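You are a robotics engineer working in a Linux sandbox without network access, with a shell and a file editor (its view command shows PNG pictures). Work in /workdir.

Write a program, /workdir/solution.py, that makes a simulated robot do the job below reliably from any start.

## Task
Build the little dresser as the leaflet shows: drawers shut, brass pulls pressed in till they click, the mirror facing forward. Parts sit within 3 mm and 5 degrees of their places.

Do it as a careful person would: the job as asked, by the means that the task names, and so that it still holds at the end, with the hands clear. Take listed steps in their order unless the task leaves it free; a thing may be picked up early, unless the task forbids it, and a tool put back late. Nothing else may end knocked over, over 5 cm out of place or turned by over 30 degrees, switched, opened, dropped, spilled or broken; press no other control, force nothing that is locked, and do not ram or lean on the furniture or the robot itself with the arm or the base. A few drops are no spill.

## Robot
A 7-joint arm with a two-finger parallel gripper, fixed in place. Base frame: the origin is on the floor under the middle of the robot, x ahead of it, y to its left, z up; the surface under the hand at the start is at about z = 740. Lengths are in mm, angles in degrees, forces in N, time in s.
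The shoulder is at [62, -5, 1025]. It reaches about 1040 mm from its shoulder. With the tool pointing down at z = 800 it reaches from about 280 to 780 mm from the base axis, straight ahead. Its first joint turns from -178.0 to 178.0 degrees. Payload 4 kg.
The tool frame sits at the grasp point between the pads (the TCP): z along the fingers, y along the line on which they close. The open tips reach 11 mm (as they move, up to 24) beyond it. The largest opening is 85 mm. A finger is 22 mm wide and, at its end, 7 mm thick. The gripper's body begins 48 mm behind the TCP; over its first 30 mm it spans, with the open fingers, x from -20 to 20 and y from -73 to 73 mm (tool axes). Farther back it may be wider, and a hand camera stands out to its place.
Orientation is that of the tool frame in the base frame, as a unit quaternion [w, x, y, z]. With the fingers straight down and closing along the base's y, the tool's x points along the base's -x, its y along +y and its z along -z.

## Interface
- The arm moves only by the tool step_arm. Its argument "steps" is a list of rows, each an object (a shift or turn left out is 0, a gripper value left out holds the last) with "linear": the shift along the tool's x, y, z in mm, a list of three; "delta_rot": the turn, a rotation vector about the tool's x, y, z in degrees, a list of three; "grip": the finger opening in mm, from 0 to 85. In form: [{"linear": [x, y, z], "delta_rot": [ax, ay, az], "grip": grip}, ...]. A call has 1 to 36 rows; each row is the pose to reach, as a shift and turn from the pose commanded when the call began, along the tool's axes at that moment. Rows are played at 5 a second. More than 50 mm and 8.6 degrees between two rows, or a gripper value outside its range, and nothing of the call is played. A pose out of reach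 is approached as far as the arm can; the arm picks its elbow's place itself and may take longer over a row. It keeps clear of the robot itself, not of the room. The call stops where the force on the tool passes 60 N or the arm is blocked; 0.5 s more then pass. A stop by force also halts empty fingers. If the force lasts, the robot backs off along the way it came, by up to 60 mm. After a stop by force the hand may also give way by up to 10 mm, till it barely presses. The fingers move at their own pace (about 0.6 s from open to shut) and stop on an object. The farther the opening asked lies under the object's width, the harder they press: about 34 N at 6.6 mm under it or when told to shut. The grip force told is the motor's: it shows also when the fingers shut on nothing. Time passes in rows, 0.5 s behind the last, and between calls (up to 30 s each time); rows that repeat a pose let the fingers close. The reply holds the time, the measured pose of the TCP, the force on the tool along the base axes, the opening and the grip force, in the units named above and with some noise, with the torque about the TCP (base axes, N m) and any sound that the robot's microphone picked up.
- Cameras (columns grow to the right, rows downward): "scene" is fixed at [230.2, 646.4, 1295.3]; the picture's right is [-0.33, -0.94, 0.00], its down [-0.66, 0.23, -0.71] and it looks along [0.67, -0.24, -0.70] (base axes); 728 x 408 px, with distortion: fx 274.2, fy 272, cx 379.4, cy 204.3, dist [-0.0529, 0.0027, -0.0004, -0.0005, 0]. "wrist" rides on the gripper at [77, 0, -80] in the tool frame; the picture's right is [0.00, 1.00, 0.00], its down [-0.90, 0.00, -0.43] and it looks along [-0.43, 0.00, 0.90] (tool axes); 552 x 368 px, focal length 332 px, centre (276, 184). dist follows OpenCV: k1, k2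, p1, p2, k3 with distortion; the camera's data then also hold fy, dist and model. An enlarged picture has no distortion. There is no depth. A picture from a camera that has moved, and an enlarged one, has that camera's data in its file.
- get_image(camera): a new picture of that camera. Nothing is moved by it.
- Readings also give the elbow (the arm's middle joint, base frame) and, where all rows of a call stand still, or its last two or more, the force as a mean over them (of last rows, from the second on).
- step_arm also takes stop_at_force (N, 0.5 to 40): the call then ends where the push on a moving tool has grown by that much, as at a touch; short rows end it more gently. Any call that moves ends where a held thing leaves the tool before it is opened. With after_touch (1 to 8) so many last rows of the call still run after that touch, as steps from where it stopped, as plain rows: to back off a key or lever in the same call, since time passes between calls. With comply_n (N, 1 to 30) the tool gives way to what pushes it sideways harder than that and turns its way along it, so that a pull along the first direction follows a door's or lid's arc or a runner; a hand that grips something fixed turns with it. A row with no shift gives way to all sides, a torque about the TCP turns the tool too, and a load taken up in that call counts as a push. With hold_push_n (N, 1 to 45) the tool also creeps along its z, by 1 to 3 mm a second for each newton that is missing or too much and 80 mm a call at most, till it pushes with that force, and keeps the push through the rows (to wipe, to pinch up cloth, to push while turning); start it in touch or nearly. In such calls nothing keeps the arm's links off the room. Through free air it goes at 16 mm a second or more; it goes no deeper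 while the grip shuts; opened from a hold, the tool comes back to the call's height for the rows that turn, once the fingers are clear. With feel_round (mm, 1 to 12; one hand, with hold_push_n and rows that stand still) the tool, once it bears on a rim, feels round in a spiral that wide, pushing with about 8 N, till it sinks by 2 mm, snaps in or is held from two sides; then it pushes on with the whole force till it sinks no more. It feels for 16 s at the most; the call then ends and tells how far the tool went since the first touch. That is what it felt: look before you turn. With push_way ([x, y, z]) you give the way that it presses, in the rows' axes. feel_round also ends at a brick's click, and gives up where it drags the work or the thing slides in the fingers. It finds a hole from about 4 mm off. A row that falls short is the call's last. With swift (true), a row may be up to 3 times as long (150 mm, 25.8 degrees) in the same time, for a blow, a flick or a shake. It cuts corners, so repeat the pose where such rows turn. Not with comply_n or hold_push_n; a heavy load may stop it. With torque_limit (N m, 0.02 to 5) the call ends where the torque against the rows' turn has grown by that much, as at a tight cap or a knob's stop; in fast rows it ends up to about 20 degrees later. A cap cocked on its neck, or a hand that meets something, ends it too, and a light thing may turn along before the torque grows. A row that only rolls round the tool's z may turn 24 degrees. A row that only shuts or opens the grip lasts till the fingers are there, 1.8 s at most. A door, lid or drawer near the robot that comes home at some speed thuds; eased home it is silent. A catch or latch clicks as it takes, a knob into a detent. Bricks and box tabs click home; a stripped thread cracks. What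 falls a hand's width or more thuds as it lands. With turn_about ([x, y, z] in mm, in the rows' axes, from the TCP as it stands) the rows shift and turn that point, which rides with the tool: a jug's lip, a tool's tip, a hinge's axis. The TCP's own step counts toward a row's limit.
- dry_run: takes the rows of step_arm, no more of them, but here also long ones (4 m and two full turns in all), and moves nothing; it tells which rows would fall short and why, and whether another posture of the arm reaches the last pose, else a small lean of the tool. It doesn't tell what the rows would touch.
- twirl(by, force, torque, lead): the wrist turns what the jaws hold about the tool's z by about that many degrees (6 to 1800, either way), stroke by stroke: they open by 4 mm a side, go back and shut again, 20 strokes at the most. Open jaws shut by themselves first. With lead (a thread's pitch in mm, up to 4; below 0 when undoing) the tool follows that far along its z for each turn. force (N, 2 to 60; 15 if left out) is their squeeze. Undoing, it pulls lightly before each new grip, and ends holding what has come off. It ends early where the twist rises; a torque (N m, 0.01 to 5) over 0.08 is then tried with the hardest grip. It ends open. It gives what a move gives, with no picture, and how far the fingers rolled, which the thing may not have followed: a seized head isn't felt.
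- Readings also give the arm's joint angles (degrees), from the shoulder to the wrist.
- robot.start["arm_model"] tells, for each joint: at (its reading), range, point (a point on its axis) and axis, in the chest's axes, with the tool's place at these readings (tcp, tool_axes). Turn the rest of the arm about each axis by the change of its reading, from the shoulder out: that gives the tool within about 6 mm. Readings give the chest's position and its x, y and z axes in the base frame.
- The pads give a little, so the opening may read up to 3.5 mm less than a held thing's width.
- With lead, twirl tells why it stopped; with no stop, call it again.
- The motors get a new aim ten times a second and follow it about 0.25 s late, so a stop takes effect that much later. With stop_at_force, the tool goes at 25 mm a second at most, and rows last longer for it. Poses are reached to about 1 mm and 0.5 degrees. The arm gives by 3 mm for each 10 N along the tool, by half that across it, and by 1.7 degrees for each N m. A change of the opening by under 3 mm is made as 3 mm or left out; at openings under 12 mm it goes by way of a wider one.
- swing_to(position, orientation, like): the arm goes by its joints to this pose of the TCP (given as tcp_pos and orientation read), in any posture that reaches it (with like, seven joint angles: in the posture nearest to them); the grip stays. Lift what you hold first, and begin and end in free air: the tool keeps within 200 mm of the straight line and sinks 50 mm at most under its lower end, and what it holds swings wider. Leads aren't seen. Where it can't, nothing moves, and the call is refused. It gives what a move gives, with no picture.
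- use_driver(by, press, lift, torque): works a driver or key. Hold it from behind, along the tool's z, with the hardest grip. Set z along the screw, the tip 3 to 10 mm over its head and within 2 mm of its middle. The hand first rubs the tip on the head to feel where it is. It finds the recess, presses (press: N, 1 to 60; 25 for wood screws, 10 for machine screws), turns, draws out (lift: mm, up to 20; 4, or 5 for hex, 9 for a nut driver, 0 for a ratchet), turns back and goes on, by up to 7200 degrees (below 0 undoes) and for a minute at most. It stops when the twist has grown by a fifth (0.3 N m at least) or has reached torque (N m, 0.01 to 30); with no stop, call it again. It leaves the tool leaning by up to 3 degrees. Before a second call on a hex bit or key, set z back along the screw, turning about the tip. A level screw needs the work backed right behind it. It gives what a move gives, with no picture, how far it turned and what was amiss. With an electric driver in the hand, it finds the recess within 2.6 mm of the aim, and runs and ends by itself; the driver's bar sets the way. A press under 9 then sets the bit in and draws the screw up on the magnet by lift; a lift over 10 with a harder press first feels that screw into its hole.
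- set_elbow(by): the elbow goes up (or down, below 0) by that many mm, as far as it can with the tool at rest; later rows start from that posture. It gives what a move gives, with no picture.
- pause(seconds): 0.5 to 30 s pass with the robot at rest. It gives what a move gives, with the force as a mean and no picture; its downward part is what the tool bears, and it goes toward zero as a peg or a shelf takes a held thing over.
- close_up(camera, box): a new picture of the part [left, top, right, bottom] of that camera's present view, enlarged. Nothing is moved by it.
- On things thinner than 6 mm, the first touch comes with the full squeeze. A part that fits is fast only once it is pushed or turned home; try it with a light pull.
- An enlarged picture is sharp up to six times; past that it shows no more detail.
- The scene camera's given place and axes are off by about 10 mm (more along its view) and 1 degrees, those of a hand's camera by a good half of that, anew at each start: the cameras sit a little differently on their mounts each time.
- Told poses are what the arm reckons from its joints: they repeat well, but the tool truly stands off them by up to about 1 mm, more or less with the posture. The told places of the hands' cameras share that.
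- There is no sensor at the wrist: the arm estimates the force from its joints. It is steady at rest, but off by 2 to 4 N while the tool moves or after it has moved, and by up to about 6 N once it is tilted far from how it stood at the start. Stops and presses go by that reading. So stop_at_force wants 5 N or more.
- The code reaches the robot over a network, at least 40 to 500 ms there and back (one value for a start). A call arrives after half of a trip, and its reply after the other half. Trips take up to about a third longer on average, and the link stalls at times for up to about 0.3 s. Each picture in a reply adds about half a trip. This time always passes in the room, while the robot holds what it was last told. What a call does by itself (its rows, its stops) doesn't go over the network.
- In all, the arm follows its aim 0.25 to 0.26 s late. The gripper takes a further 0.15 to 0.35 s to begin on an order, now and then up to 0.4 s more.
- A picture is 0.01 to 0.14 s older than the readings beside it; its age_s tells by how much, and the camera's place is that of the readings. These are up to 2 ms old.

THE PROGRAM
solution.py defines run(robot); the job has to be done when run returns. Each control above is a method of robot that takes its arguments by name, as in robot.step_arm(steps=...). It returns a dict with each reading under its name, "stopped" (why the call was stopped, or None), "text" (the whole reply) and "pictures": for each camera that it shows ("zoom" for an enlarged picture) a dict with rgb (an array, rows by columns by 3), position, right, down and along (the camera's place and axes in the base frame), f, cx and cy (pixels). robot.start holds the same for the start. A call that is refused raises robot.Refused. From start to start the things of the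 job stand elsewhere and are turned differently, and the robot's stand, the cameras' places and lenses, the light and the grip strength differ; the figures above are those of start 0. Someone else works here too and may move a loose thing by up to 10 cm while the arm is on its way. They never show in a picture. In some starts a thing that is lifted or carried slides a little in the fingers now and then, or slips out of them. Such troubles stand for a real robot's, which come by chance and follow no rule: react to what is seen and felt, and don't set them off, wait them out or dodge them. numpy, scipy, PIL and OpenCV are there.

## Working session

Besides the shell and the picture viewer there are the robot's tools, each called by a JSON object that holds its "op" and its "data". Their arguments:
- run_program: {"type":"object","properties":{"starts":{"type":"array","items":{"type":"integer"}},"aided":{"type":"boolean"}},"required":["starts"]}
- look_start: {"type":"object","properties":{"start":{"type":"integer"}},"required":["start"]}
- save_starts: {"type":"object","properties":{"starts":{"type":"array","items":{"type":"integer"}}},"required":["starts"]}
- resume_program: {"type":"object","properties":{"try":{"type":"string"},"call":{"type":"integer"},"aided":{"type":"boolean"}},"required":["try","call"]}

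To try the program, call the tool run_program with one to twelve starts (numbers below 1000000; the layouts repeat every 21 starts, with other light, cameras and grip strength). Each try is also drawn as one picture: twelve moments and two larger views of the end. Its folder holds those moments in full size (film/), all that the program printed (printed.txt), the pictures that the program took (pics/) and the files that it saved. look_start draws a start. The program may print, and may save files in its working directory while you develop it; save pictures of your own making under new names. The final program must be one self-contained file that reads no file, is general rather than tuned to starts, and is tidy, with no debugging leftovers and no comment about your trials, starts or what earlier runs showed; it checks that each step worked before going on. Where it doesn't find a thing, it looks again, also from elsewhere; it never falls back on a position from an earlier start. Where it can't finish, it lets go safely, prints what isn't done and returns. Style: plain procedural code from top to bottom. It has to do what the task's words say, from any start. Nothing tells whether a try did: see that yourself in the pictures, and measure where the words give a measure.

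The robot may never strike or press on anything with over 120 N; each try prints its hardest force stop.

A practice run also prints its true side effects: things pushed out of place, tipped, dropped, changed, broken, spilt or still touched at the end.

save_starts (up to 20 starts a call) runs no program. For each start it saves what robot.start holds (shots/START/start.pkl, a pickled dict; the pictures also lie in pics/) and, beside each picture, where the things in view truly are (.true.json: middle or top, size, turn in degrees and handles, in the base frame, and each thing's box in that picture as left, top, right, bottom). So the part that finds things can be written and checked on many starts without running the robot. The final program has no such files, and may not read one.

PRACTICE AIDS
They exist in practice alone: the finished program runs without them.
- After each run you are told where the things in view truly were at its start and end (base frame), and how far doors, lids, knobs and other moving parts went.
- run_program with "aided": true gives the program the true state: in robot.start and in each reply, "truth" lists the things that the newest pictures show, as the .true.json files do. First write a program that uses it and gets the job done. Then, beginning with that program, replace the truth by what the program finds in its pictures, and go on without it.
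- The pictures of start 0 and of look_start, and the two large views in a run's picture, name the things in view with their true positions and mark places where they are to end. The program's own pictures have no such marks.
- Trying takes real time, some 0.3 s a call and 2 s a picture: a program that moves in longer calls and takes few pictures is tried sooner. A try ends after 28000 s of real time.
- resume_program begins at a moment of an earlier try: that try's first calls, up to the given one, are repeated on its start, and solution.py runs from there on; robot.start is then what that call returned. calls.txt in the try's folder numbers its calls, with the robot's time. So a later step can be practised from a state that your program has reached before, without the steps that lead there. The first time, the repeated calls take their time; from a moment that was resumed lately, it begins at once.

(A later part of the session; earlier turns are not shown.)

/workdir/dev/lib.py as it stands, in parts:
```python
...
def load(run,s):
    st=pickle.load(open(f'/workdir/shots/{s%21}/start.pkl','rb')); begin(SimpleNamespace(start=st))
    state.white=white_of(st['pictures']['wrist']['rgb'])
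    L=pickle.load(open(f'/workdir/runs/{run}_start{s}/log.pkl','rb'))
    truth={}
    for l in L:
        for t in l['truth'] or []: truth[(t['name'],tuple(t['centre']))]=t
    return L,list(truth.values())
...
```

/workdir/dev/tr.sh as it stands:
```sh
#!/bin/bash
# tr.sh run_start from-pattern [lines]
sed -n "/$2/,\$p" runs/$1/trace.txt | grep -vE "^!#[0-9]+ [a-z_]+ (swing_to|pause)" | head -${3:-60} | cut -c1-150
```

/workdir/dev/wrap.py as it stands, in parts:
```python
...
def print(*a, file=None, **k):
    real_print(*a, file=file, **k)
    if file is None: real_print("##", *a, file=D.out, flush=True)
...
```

```bash
cd /workdir && dev/tr.sh 029_start112 "== mirror" 60 | cut -c1-170 | tail -n +6; python3 - <<'E'
import pickle,glob
for f in sorted(glob.glob('runs/029_start112/v_0[34]*')):
    if int(f.split('v_')[1][:4])<326: continue
    T=pickle.load(open(f,'rb'))['shot']['truth'] or []
    print(f[20:34],[(t['name'][:5],t['centre']) for t in T if t['name'] in('right dresser side','framed mirror')],end='\n')
E
```

```text
 #335 take g30 at [526.4, 530.0, 920.0] F [ 1 -2  3] w 30.0  
 #336 take [-2.4  0.9 55.9] at [538.4, 533.0, 865.1] F [-1 -3  2] w 30.0  
 #337 take [ 0. -0. 20.] at [541.5, 533.6, 845.5] F [2 0 1] w 30.0  
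 #338 take g0 at [541.7, 533.4, 845.8] F [ 2 -1  2] w 8.0  
 #339 lift [ -5.9   0.  -33.5] at [541.7, 533.4, 879.8] F [2 0 0] w 8.0  
-- recover #342 lost [] held mirror
-- inject (0, 80)
!#344 set_down g85 at [518.4, 205.2, 1061.7] F [2 0 1] w 85.1  {'heard': 'thud'}
 #345 set_down g0 at [518.5, 205.2, 1061.7] F [2 0 1] w 0.0  
## the mirror slipped out of the fingers
-- recover #345 lost ['mirror'] held None
 #346 withdraw g30 at [518.5, 205.2, 1061.7] F [2 0 1] w 30.0  
-- locate #356 mirror views 3 at [505. 191. 812.] up [-0.   -0.03  1.  ] share 0.64 e 1.3 0.1 0.4 -0.4 tilt 1 7s
-- locate #370 mirror views 4 at [505. 190. 812.] up [ 0.01 -0.02  1.  ] share 0.65 e 1.6 0.5 -0.3 -0.3 tilt 1 12s
 v376 plinth refine 0.69/606 1.3 -0.2 0.5 0.1 0.0 0.2 e 2.4 0.7 1.5 0.6
-- detour 376 -9 w8.0 tool [ -46.    0.  100.   -0. -176.   -0.] rest rack [566. 406. 746.] tilt 0
 #377 take g60 at [512.0, 317.6, 1072.6] F [ 0 -2  2] w 60.0  
 v381 mirror _stock 0.88/407 0.5 -0.5 0.4 -0.4 -0.1 -0.0 e 2.1 0.3 0.2 -0.3 tilt 1
 #382 take g22.0 at [545.0, 200.3, 936.5] F [-2 -1  1] w 22.0  
 #383 take [ 0.4 -0.2 54.4] at [548.9, 202.6, 882.0] F [0 0 2] w 22.0  
 #384 take [-0.  0. 20.] at [549.3, 202.8, 862.0] F [ 1 -2  1] w 22.0  
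 #385 take g0 at [549.4, 202.7, 862.2] F [ 1 -3  2] w 8.0  
 #386 lift [   8.1   -3.  -130.2] at [550.1, 202.7, 993.0] F [ 1 -2 -1] w 8.0  
 #387 lift [  2.7  -1.  -43.4] at [549.6, 203.2, 1036.2] F [2 0 0] w 8.0  
 v389 mirror t_held 0.91/194 -0.1 -0.1 0.1 0.4 -0.0 0.1 e 0.8 -0.4 -5.3 -0.6 tilt 1
-- slid mirror [-1.5  0.   2.6  0.   3.5  0. ]
 v395 mirror t_held 0.62/196 -0.1 -0.0 -0.3 0.4 0.6 0.1 e 0.7 0.4 -5.7 -0.1 tilt 3
 v395 rack refine 0.90/620 -0.4 0.2 -0.4 -0.1 -0.0 -0.0 e 0.6 -1.1 -0.4 -0.1
 #396 set_down [ 0.2 -1.1 30.2] at [614.4, 413.8, 867.5] F [ 1 -2  2] w 8.0  
!#397 set_down [-0.1 -0.1 21.7] at [614.6, 414.3, 847.2] F [ 1 -1  4] w 8.0  
!#398 set_down [ 0.   0.  -0.7] at [614.5, 414.2, 847.2] F [ 1 -1  5] w 8.0  
 #399 let_go g22.0 at [614.5, 414.0, 846.4] F [ 0 -2  0] w 22.0  
!#400 let_go [  0.   0. -75.] at [613.8, 414.2, 921.4] F [4 0 1] w 22.4  
 v401 rack refine 0.78/541 -0.0 -0.1 -0.2 -0.2 -0.1 0.1 e 0.5 -1.1 -0.2 -0.1
 v402 mirror _stock 0.83/429 2.6 -0.0 -0.0 -0.4 0.0 0.1 e 2.1 -0.3 -0.2 0.0
## recovered mirror
## calls 402 real 1448 s
0328_back_chec [('right', [431.0, 191.0, 822.0]), ('frame', [549.0, 539.0, 797.0])]
0333_mirror_si [('right', [431.0, 191.0, 822.0]), ('frame', [549.0, 539.0, 797.0])]
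0334_mirror_zo [('right', [431.0, 191.0, 822.0]), ('frame', [549.0, 539.0, 797.0])]
0343_mirror_pu [('right', [431.0, 191.0, 822.0]), ('frame', [519.0, 187.0, 1013.0])]
0349_mirror_vi [('right', [430.0, 191.0, 823.0]), ('frame', [506.0, 191.0, 812.0])]
0352_mirror_vi [('right', [430.0, 191.0, 823.0]), ('frame', [506.0, 191.0, 812.0])]
0356_mirror_vi [('right', [430.0, 191.0, 823.0]), ('frame', [506.0, 191.0, 812.0])]
0360_mirror_vi [('right', [430.0, 191.0, 823.0]), ('frame', [506.0, 191.0, 812.0])]
0363_mirror_vi [('right', [430.0, 191.0, 823.0]), ('frame', [506.0, 191.0, 812.0])]
0367_mirror_vi [('right', [430.0, 191.0, 823.0]), ('frame', [506.0, 191.0, 812.0])]
0370_mirror_vi [('right', [430.0, 191.0, 823.0]), ('frame', [506.0, 191.0, 812.0])]
0373_mirror_vi [('right', [430.0, 191.0, 823.0]), ('frame', [506.0, 191.0, 812.0])]
0376_mirror_vi [('right', [430.0, 191.0, 823.0]), ('frame', [506.0, 191.0, 812.0])]
0380_mirror_si [('right', [430.0, 191.0, 823.0]), ('frame', [506.0, 191.0, 812.0])]
0381_mirror_zo [('right', [430.0, 191.0, 823.0]), ('frame', [506.0, 191.0, 812.0])]
0388_mirror_si [('right', [343.0, 248.0, 760.0]), ('frame', [506.0, 191.0, 986.0])]
0389_mirror_zo [('right', [343.0, 248.0, 760.0]), ('frame', [506.0, 191.0, 986.0])]
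0394_mirror_si [('right', [343.0, 248.0, 760.0]), ('frame', [567.0, 406.0, 850.0])]
0395_mirror_zo [('right', [343.0, 248.0, 760.0]), ('frame', [567.0, 406.0, 850.0])]
0401_mirror_si [('right', [343.0, 248.0, 760.0]), ('frame', [566.0, 406.0, 796.0])]
0402_mirror_zo [('right', [343.0, 248.0, 760.0]), ('frame', [566.0, 406.0, 796.0])]
```

```bash
cd /workdir; wc -l src/*.py; cat src/a_head.py src/b_parts.py
```

```text
    76 src/a_head.py
   112 src/b_parts.py
   315 src/c_arm.py
   415 src/d_sight.py
   292 src/dd_loose.py
   192 src/e_round.py
   559 src/f_plan.py
   487 src/g_job.py
  2448 total
"""Builds the little dresser from its kit, step by step as the leaflet shows.

Every thing of the kit has a model made of boxes.  The hand camera finds the things by their
colours and measures them by their edges; the same boxes keep the arm's ways clear.
Lengths are in mm, angles in degrees, forces in N.  A pose is a 4x4 matrix.
"""
from copy import deepcopy
from functools import cache
from itertools import product
from types import SimpleNamespace

import cv2
import numpy as np
from scipy.optimize import least_squares
from scipy.spatial.transform import Rotation


class Trouble(Exception):
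    """A step could not be done."""


class Impasse(Trouble):
    """A trouble that is likely to be the same at the next try."""


# ---------------------------------------------------------------- poses

def pose(shift=(0, 0, 0), turn=(0, 0, 0)):
    """The pose with this shift and rotation vector."""
    result = np.eye(4)
    result[:3, :3] = cv2.Rodrigues(np.radians(np.asarray(turn, float)))[0]
    result[:3, 3] = shift
    return result


def shift(x=0, y=0, z=0):
    return pose((x, y, z))


def turn(x=0, y=0, z=0):
    return pose(turn=(x, y, z))


def inverse(frame):
    return np.linalg.inv(frame)


def apply(frame, points):
    return np.asarray(points, float) @ frame[:3, :3].T + frame[:3, 3]


def offset(start, end):
    """The shift and rotation vector, in the axes of `start`, that lead from there to `end`."""
    step = inverse(start) @ end
    return np.r_[step[:3, 3], Rotation.from_matrix(step[:3, :3]).as_rotvec(degrees=True)]


def moved(frame, by):
    return frame @ pose(by[:3], by[3:])


def apart(start, end):
    """The distance and the angle between two poses."""
    by = offset(start, end)
    return np.linalg.norm(by[:3]), np.linalg.norm(by[3:])


def bearing(vector):
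    return np.degrees(np.arctan2(vector[1], vector[0]))


def downward(heading=0, lean=0):
    """Fingers down, the camera's side towards `heading`, the tips swung that way by `lean`."""
    return turn(z=heading) @ turn(x=180) @ turn(y=lean)


# ---------------------------------------------------------------- the kit

GREY, GREEN, RED, PALE, PURPLE, BRASS, GLASS = range(7)


def block(x0, x1, y0, y1, z0, z1, colour, holes=()):
    """A box less its holes, as rows of x0, x1, y0, y1, z0, z1 and colour."""
    boxes = [[*sorted((x0, x1)), *sorted((y0, y1)), z0, z1, colour]]
    for hole in holes:
        hole = np.sort(np.reshape(hole, (3, 2))).ravel()
        rest = []
        for box in boxes:
            if any(hole[i] >= box[i + 1] or hole[i + 1] <= box[i] for i in (0, 2, 4)):
                rest.append(box)
                continue
            for i in (4, 2, 0):
                if hole[i] > box[i]:
                    rest.append(box[:i + 1] + [hole[i]] + box[i + 2:])
                    box[i] = hole[i]
                if hole[i + 1] < box[i + 1]:
                    rest.append(box[:i] + [hole[i + 1]] + box[i + 1:])
                    box[i + 1] = hole[i + 1]
        boxes = rest
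    return boxes


def rod(radius, y0, y1, colour):
    """A round rod along y, as a stack of boxes."""
    levels = radius * np.array([-1, -0.82, -0.45, 0.45, 0.82, 1])
    return [[-half, half, y0, y1, low, high, colour] for low, high, half
            in zip(levels, levels[1:], radius * np.array([0.4, 0.77, 1, 0.77, 0.4]))]


def side_panel(inward):
    return (block(-5, 5, -56, 64, 0, 128, RED, [(0, 6 * inward, 50.3, 57.3, -1, 129)])
            + block(-5, 5, -48, 48, -14, 0, RED) + block(-5, 5, -38, 38, 128, 133, RED)
            + block(-3, 3, -36, 36, 133, 135, RED)
            + block(5 * inward, 12 * inward, -53.5, 47, 37, 42, PALE)
            + block(5 * inward, 12 * inward, -53.5, 47, 79, 84, PALE))


# In a part's own frame x runs along the dresser's width, y to its back and z up.
BOXES = {kind: np.array(boxes, float) for kind, boxes in {
    "plinth": block(-108, 108, -70, 70, -20, 0, GREEN,
                    [(x - 5.5, x + 5.5, -48.5, 48.5, -15, 1) for x in (-90.25, 90.25)]),
    "left side": side_panel(1),
    "right side": side_panel(-1),
    "back": block(-89.5, 89.5, -3, 3, 0, 127, PALE),
    "drawer": block(-93.7, 93.7, -9, 0, 0, 40, RED) + block(-78, 78, 0, 97, 0, 4, PURPLE)
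    + block(-84, 84, 0, 103, 0, 32.4, PALE, [(-78, 78, -1, 97, -1, 33)]),
    "top": block(-105.8, 105.8, -69, 69, 0, 20, RED,
                 [(x - 6.5, x + 6.5, 30.5, 43.5, 8, 21) for x in (-70, 70)])
    + block(-43, 43, -11, 11, 20, 36, PURPLE),
    "pull": rod(8, -14, 0, BRASS) + block(-2.7, 2.7, 0, 8, -2.7, 2.7, BRASS),
    "post": block(-4.7, 4.7, -4.7, 4.7, 0, 1.5, RED) + block(-6, 6, -6, 6, 1.5, 78, RED)
    + block(-6, 6, -7.5, 7.5, 78, 98, RED, [(-7, 7, -3.5, 3.5, 84, 99)]),
    "mirror": block(-61, 61, -4, 4, 0, 100, RED, [(-55, 55, -5, -3, 6, 94)])
    + block(-55, 55, -4, -3, 6, 94, GLASS)
    + block(-79, -61, -3, 3, 56, 68, BRASS) + block(61, 79, -3, 3, 56, 68, BRASS),
    "rack": block(-120, 120, -98, 98, 0, 20, PALE,
                  [(x - half, x + half, -93, 93, 6, 21)
                   for x, half in ((96, 5.85), (32, 5.85), (-32, 4), (-96, 5))]),
    "post holder": block(-45, 45, -20, 20, 0, 16, PALE,
                         [(x - 6.9, x + 6.9, -6.9, 6.9, 4, 17) for x in (-25, 25)]),
    "pull holder": block(-60, 60, -18, 18, 0, 12, PALE,
                         [(x - 8.35, x + 8.35, -12, 3.3, 7, 13) for x in (-40, 0, 40)]),
    "leaflet": block(-210, 210, 0, 12, 0, 297, GREY) + block(50, 148, -1, 0, 18, 83, RED)
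    + block(-128, -78, -1, 0, 22, 65, RED) + block(-185, -120, -1, 0, 210, 238, GREEN),
}.items()}

# How the things that stand free rest on the table.
RESTING = {"plinth": shift(z=22), "leaflet": shift(z=7) @ turn(x=-30)}

# Where the parts wait in their stands, and where they go on the plinth.
STOCK = {
    "rack": {"right side": shift(96, -2, 20), "left side": shift(32, -2, 20),
             "back": pose((-32, 0, 6), (0, 0, 90)), "mirror": pose((-96, 0, 6), (0, 0, 90))},
    "post holder": {"post 1": shift(-25, 0, 4), "post 2": shift(25, 0, 4)},
    "pull holder": {"pull 1": shift(-40, 3, 15), "pull 2": shift(0, 3, 15),
                    "pull 3": shift(40, 3, 15)},
}
LEVELS = (0, 42, 84)
PLACES = {"plinth": np.eye(4), "left side": shift(x=-90.25), "right side": shift(x=90.25),
          "back": shift(y=53.8), "top": shift(z=128), "mirror": shift(0, 37, 164),
          "post 1": shift(-70, 37, 136), "post 2": shift(70, 37, 136),
          **{f"drawer {i + 1}": shift(0, -56, z) for i, z in enumerate(LEVELS)},
          **{f"pull {i + 1}": shift(0, -65, z + 20.6) for i, z in enumerate(LEVELS)}}


def kind_of(name):
    return name.rstrip(" 123")


def boxes_of(name):
    return BOXES[kind_of(name)]


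def corners_of(name, frame=np.eye(4)):
    """The corners of a thing's bounding box."""
    boxes = boxes_of(name)
    return apply(frame, list(product(*zip(boxes[:, 0:6:2].min(0), boxes[:, 1:6:2].max(0)))))


def middle_of(name, frame=np.eye(4)):
    return corners_of(name, frame).mean(0)


def bulk_of(name):
    """The area of the largest face of a thing's bounding box."""
    return np.sort(np.ptp(corners_of(name), axis=0))[1:].prod()
```

```bash
cd /workdir; cat src/c_arm.py
```

```text
# ---------------------------------------------------------------- the arm and its ways

UPPER_ARM, FOREARM, HAND = 420.8, 314.4, 309.5
LOWEST = np.array([-175, -126, -175, 12, -175, -117, -175])
HIGHEST = np.array([175, 126, 175, 145, 175, 117, 175])
MAST = np.array([-110, 175])
SWIVELS = np.arange(-80.0, 81, 10)
MOUNT = shift(77, 0, -80) @ turn(y=-25.5) @ turn(z=90)

state = SimpleNamespace()


def begin(robot):
    """Sets up what the program knows at the start."""
    state.robot = robot
    state.reply = robot.start
    state.aim = measured()
    state.opening = 85
    state.shoulder = np.array(robot.start["chest position"]) + (60, 0, 0)
    state.table = 740.0
    state.camera_error = np.eye(4)
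    state.unseen = 220
    state.poses = {}
    state.riders = {"plinth": {}, **deepcopy(STOCK)}
    state.stances = {name: np.eye(4) for name in PLACES}
    state.lost = {}
    state.sounds = ""
    state.doubt = 0
    state.held = None
    state.random = np.random.default_rng(0)


def measured():
    w, x, y, z = state.reply["orientation"]
    return pose(state.reply["tcp_pos"], Rotation.from_quat((x, y, z, w)).as_rotvec(degrees=True))


def tips(opening):
    """How far the finger tips stand out beyond the TCP."""
    return np.sqrt(57.15 ** 2 - (opening / 2 - 5.5) ** 2) - 32.7


@cache
def hand_boxes(opening):
    pad, tip = opening / 2, tips(opening)
    boxes = (block(-20, 20, -73, 73, -78, tip - 62, GREY) + block(-30, 30, -66, 66, -100, -78, GREY)
             + block(-38, 38, -38, 38, -160, -100, GREY) + block(-46, 46, -46, 46, -355, -160, GREY)
             + block(0, 88, -46, 46, -170, -128, GREY) + block(-56, -30, -22, 22, -122, -80, GREY))
    for side in (-1, 1):
        boxes += (block(-11, 11, side * pad, side * (pad + 8), tip - 20, tip, GREY)
                  + block(-13.5, 13.5, side * pad, side * (pad + 20), tip - 38, tip - 20, GREY)
                  + block(-19.5, 19.5, side * pad, side * min(pad + 42, 74), tip - 62, tip - 38, GREY))
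    return np.array(boxes + block(38, 100, -22, 22, -115, -68, GREY))


@cache
def hand_corners(opening):
    return np.concatenate([list(product(*box[:6].reshape(3, 2))) for box in hand_boxes(opening)])


def about(axis, angles):
    return Rotation.from_euler(axis, np.reshape(angles, (-1, 1))).as_matrix()


def links(joints):
    """The axes of the upper arm and of the forearm for rows of joint angles."""
    q = np.radians(np.atleast_2d(joints)).T
    upper = about("z", q[0]) @ about("y", q[1])
    return upper, upper @ about("z", -q[2]) @ about("y", q[3])


def tool_at(joints):
    """The tool's poses for rows of joint angles."""
    q = np.radians(np.atleast_2d(joints)).T
    upper, fore = links(joints)
    hand = fore @ about("z", -q[4]) @ about("y", q[5]) @ about("z", np.pi - q[6])
    tools = np.tile(np.eye(4), (len(hand), 1, 1))
    tools[:, :3, :3] = hand
    tools[:, :3, 3] = state.shoulder + (UPPER_ARM * upper + FOREARM * fore + HAND * hand)[:, :, 2]
    return tools


def off_mast(joints):
    """How far the arm's middle line stays from the mast on the robot's stand."""
    upper, fore = links(joints)
    elbow = UPPER_ARM * upper[:, None, :2, 2]
    shares = np.linspace(0, 1, 9)[:, None]
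    line = np.concatenate([shares * elbow, elbow + shares * FOREARM * fore[:, None, :2, 2]], 1)
    return np.linalg.norm(line - MAST, axis=2).min(1)


def joints_for(tool):
    """The joint angles for a pose, a row for each swivel, and their margins to the limits."""
    wrist = tool[:3, 3] - HAND * tool[:3, 2] - state.shoulder
    bend = (wrist @ wrist - UPPER_ARM ** 2 - FOREARM ** 2) / (2 * UPPER_ARM * FOREARM)
    q3 = np.radians(SWIVELS)
    q4 = np.full(len(q3), np.arccos(np.clip(bend, -1, 1)))
    x, y = FOREARM * np.sin(q4) * np.cos(q3), -FOREARM * np.sin(q4) * np.sin(q3)
    z = UPPER_ARM + FOREARM * np.cos(q4)
    out = np.sqrt(np.maximum(x ** 2 + z ** 2 - wrist[2] ** 2, 0))
    q2 = np.arctan2(out, wrist[2]) - np.arctan2(x, z)
    q1 = np.arctan2(wrist[1], wrist[0]) - np.arctan2(y, out)
    shoulder = np.degrees([q1, q2, q3, q4]).T
    hand = links(shoulder)[1].transpose(0, 2, 1) @ tool[:3, :3]
    q5 = -np.arctan2(hand[:, 1, 2], hand[:, 0, 2])
    q6 = np.arccos(np.clip(hand[:, 2, 2], -1, 1))
    q7 = np.arctan2(hand[:, 2, 1], hand[:, 2, 0])
    joints = np.c_[shoulder, np.degrees([q5, q6, q7]).T]
    margin = np.minimum.reduce([np.minimum(joints - LOWEST, HIGHEST - joints).min(1), joints[:, 5],
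                                (out - 100) / 4, (off_mast(joints) - 90) / 2])
    return joints, margin - 30 * max(bend - 1, 0)


def posture(*tools):
    """The joint angles for the first pose, in the swivel that suits all the poses, and its ease."""
    joints, margins = zip(*(joints_for(tool) for tool in tools))
    ease = np.minimum(np.min(margins, 0), 25) - 0.08 * np.abs(SWIVELS)
    ease[np.ptp(joints, axis=0).max(1) > 120] = -99
    best = ease.argmax()
    return joints[0][best], ease[best]


def solids(frames, boxes):
    """The middles, axes and half sizes of the boxes at each of the frames."""
    frames = np.reshape(frames, (-1, 4, 4))
    low, high = boxes[:, 0:6:2], boxes[:, 1:6:2]
    middles = (low + high) / 2 @ frames[:, :3, :3].transpose(0, 2, 1) + frames[:, None, :3, 3]
    return (middles.reshape(-1, 3), np.repeat(frames[:, :3, :3], len(boxes), 0),
            np.tile((high - low) / 2, (len(frames), 1)))


def joined(*many):
    """Several sets of solids as one."""
    return [np.concatenate(column) for column in zip(*many)]


def obstacles(without=()):
    """The table, the robot's foot and all known things but the held one."""
    fixed = block(*(state.shoulder[[0, 0, 1, 1]] + (-60, 60, -60, 60)), 0, 1090, GREY)
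    if "table" not in without:
        fixed += block(-2000, 2000, -2000, 2000, 0, state.table + state.unseen, GREY)
    return joined(solids(np.eye(4), np.array(fixed)),
                  *(solids(frame, boxes_of(name)) for name, frame in state.poses.items()
                    if name != state.held and name not in without))


def clearance(frames, boxes, others):
    """For each frame, how far the boxes stay from the other solids; told up to 40 mm."""
    middle, axes, half = solids(frames, boxes)
    gaps = np.full(len(middle), 40.0)
    local = np.einsum("ijk,jkl->ijl", middle[:, None] - others[0], others[1])
    rough = np.linalg.norm(np.maximum(np.abs(local) - others[2], 0), axis=2)
    i, j = np.nonzero(rough - np.linalg.norm(half, axis=1)[:, None] < 40)
    own = axes[i].transpose(0, 2, 1) @ others[1][j]
    plain = np.broadcast_to(np.eye(3), own.shape)
    across = np.cross(own[:, :, None], plain[:, None]).reshape(-1, 9, 3)
    across[np.linalg.norm(across, axis=2) < 1e-3] = (0, 0, 1)
    across /= np.linalg.norm(across, axis=2, keepdims=True)
    ways = np.concatenate([own, plain, across], 1)
    room = (np.abs(ways @ local[i, j, :, None]) - np.abs(ways) @ others[2][j, :, None]
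            - np.abs(ways @ own.transpose(0, 2, 1)) @ half[i, :, None])
    np.minimum.at(gaps, i, room.max((1, 2)))
    return gaps.reshape(-1, len(boxes)).min(1)


def room_along(tools, others):
    """The clearance of the hand and of what it holds at each of these poses."""
    gaps = clearance(tools, hand_boxes(state.opening), others)
    if state.held:
        gaps = np.minimum(gaps, clearance(tools @ state.grasp, boxes_of(state.held), others))
    return gaps


def lose(name, frame):
    """Notes that a part is missing, and where it last was."""
    state.lost[name] = middle_of(name, frame)
    for table in (state.poses, state.stances, *state.riders.values()):
        table.pop(name, None)


def heed(reply, aim):
    """Takes in the reply to a move; tells whether the move ran to its end."""
    state.reply = reply
    state.sounds += str(reply.get("heard", ""))
    state.aim = measured() if reply["stopped"] else aim
    if state.held and (reply["gripper_width"] < state.hold.width - 4.5
                       or "left the tool" in str(reply["stopped"])):
        name, state.held = state.held, None
        lose(name, state.aim @ state.grasp)
        raise Trouble(f"the {name} slipped out of the fingers")
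    return not reply["stopped"]


def settle():
    heed(state.robot.pause(seconds=0.6), state.aim)


def grip(opening):
    """Opens or shuts the fingers with the tool at rest; tells how wide they stand then."""
    heed(state.robot.step_arm(steps=3 * [{"grip": opening}]), state.aim)
    state.opening = max(opening, state.reply["gripper_width"])
    return state.reply["gripper_width"]


def follow(tools, **options):
    """Moves the tool through these poses, one a row; tells whether nothing stopped it."""
    for first in range(0, len(tools), 33):
        batch = list(tools[first:first + 33])
        steps = [offset(state.aim, tool) for tool in batch + 2 * batch[-1:]]
        rows = [{"linear": list(by[:3]), "delta_rot": list(by[3:])} for by in steps]
        if not heed(state.robot.step_arm(steps=rows, **options), batch[-1]):
            return False
    return True


def slide(goal, pace=20.0, **options):
    """Moves the tool straight to a pose, `pace` mm a row; tells whether nothing stopped it."""
    by = offset(state.aim, goal)
    count = int(max(np.linalg.norm(by[:3]) / pace, np.linalg.norm(by[3:]) / 4) + 1)
    return follow([moved(state.aim, by * (i + 1) / count) for i in range(count)], **options)


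def creep(goal, force, pace=2.0):
    """Moves straight and slowly till the tool is there or meets this force; tells what is left."""
    slide(goal, pace, stop_at_force=force)
    return apart(measured(), goal)[0]


def waypoint(tool, height, reach):
    """The pose raised to a height and drawn in to a reach."""
    result = tool.copy()
    out = tool[:2, 3] - state.shoulder[:2]
    result[:2, 3] -= out * max(1 - reach / np.linalg.norm(out), 0)
    result[2, 3] = max(tool[2, 3], height)
    return result


def routes(start, end):
    """Lists of postures that lead from one posture to another, the plainest first."""
    def raised(joints, height, reach):
        options, margins = joints_for(waypoint(tool_at(joints)[0], height, reach))
        cost = np.abs(options - joints).max(1) - 3 * np.minimum(margins, 10)
        return [options[cost.argmin()]] if margins[cost.argmin()] > 3 else []

    def ladder(joints, height):
        rungs = np.arange(tool_at(joints)[0, 2, 3] + 50, height - 20, 50)
        return [above for rung in rungs for above in raised(joints, rung, 1000)]

    levels = list(product((820, 870, 930, 1000, 1070, 1140, 1210), (800, 600, 500, 420)))
    found = [[start, end], [start, np.r_[(start[0] + end[0]) / 2, 20, 0, 80, 0, 70, (start[6] + end[6]) / 2], end]]
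    for level in levels:
        first, last = raised(start, *level), raised(end, *level)
        found += [[start, *first, *last, end]] if first and last else []
        found += [[start, *one, end] for one in (first, last) if one]
    yield from sorted(found, key=lambda way: np.linalg.norm(np.diff(way, axis=0), axis=1).sum())
    for level in levels:
        yield [start, *ladder(start, level[0]), *raised(start, *level),
               *raised(end, *level), *ladder(end, level[0])[::-1], end]


def route(start, end):
    """Postures that lead from one to the other, as clear of all things as can be."""
    others = obstacles()
    ends = tool_at([start, end])
    gaps = room_along(ends, others)
    best, best_share = None, 0.1
    for way in routes(start, end):
        path = np.concatenate([np.linspace(a, b, int(np.abs(b - a).max() / 2.5) + 3)
                               for a, b in zip(way, way[1:])])
        if off_mast(path).min() < min(88, off_mast(start)[0] - 5):
            continue
        tools = tool_at(path)
        gone = np.linalg.norm(tools[:, None, :3, 3] - ends[:, :3, 3], axis=2)
        need = np.clip((0.7 * gaps + 0.15 * gone).min(1), 3, 35)
        share = (room_along(tools, others) / need).min()
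        if share > best_share + 0.05 * (best is not None and len(way) > len(best)):
            best, best_share = way, share
        if share >= 1:
            break
    return best


def swing(tool, joints):
    """Moves to a nearby pose by the joints, or else straight."""
    x, y, z, w = Rotation.from_matrix(tool[:3, :3]).as_quat()
    try:
        reply = state.robot.swing_to(position=list(tool[:3, 3]), orientation=[w, x, y, z],
                                     like=list(joints))
        arrived = heed(reply, tool)
    except state.robot.Refused:
        arrived = slide(tool)
    if not arrived:
        raise Trouble(f"the arm was stopped on its way: {state.reply['stopped']}")


def travel(goal, *later):
    """Takes the tool through free air to a pose, in a posture that also reaches the later ones.

    Tells whether there was a clear way.
    """
    end, ease = posture(goal, *later)
    way = route(np.array(state.reply["joint angles"]), end) if ease > 0 else None
    if way is None:
        return False
    stops = []
    for a, b in zip(way, way[1:]):
        count = int(np.ceil(np.abs((b - a) / (40, 30, 40, 40, 40, 40, 90)).max() - 0.05))
        stops += list(np.linspace(a, b, count + 1)[1:])
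    for joints in stops[:-1]:
        swing(tool_at(joints)[0], joints)
    swing(goal, end)
    settle()
    return True
```

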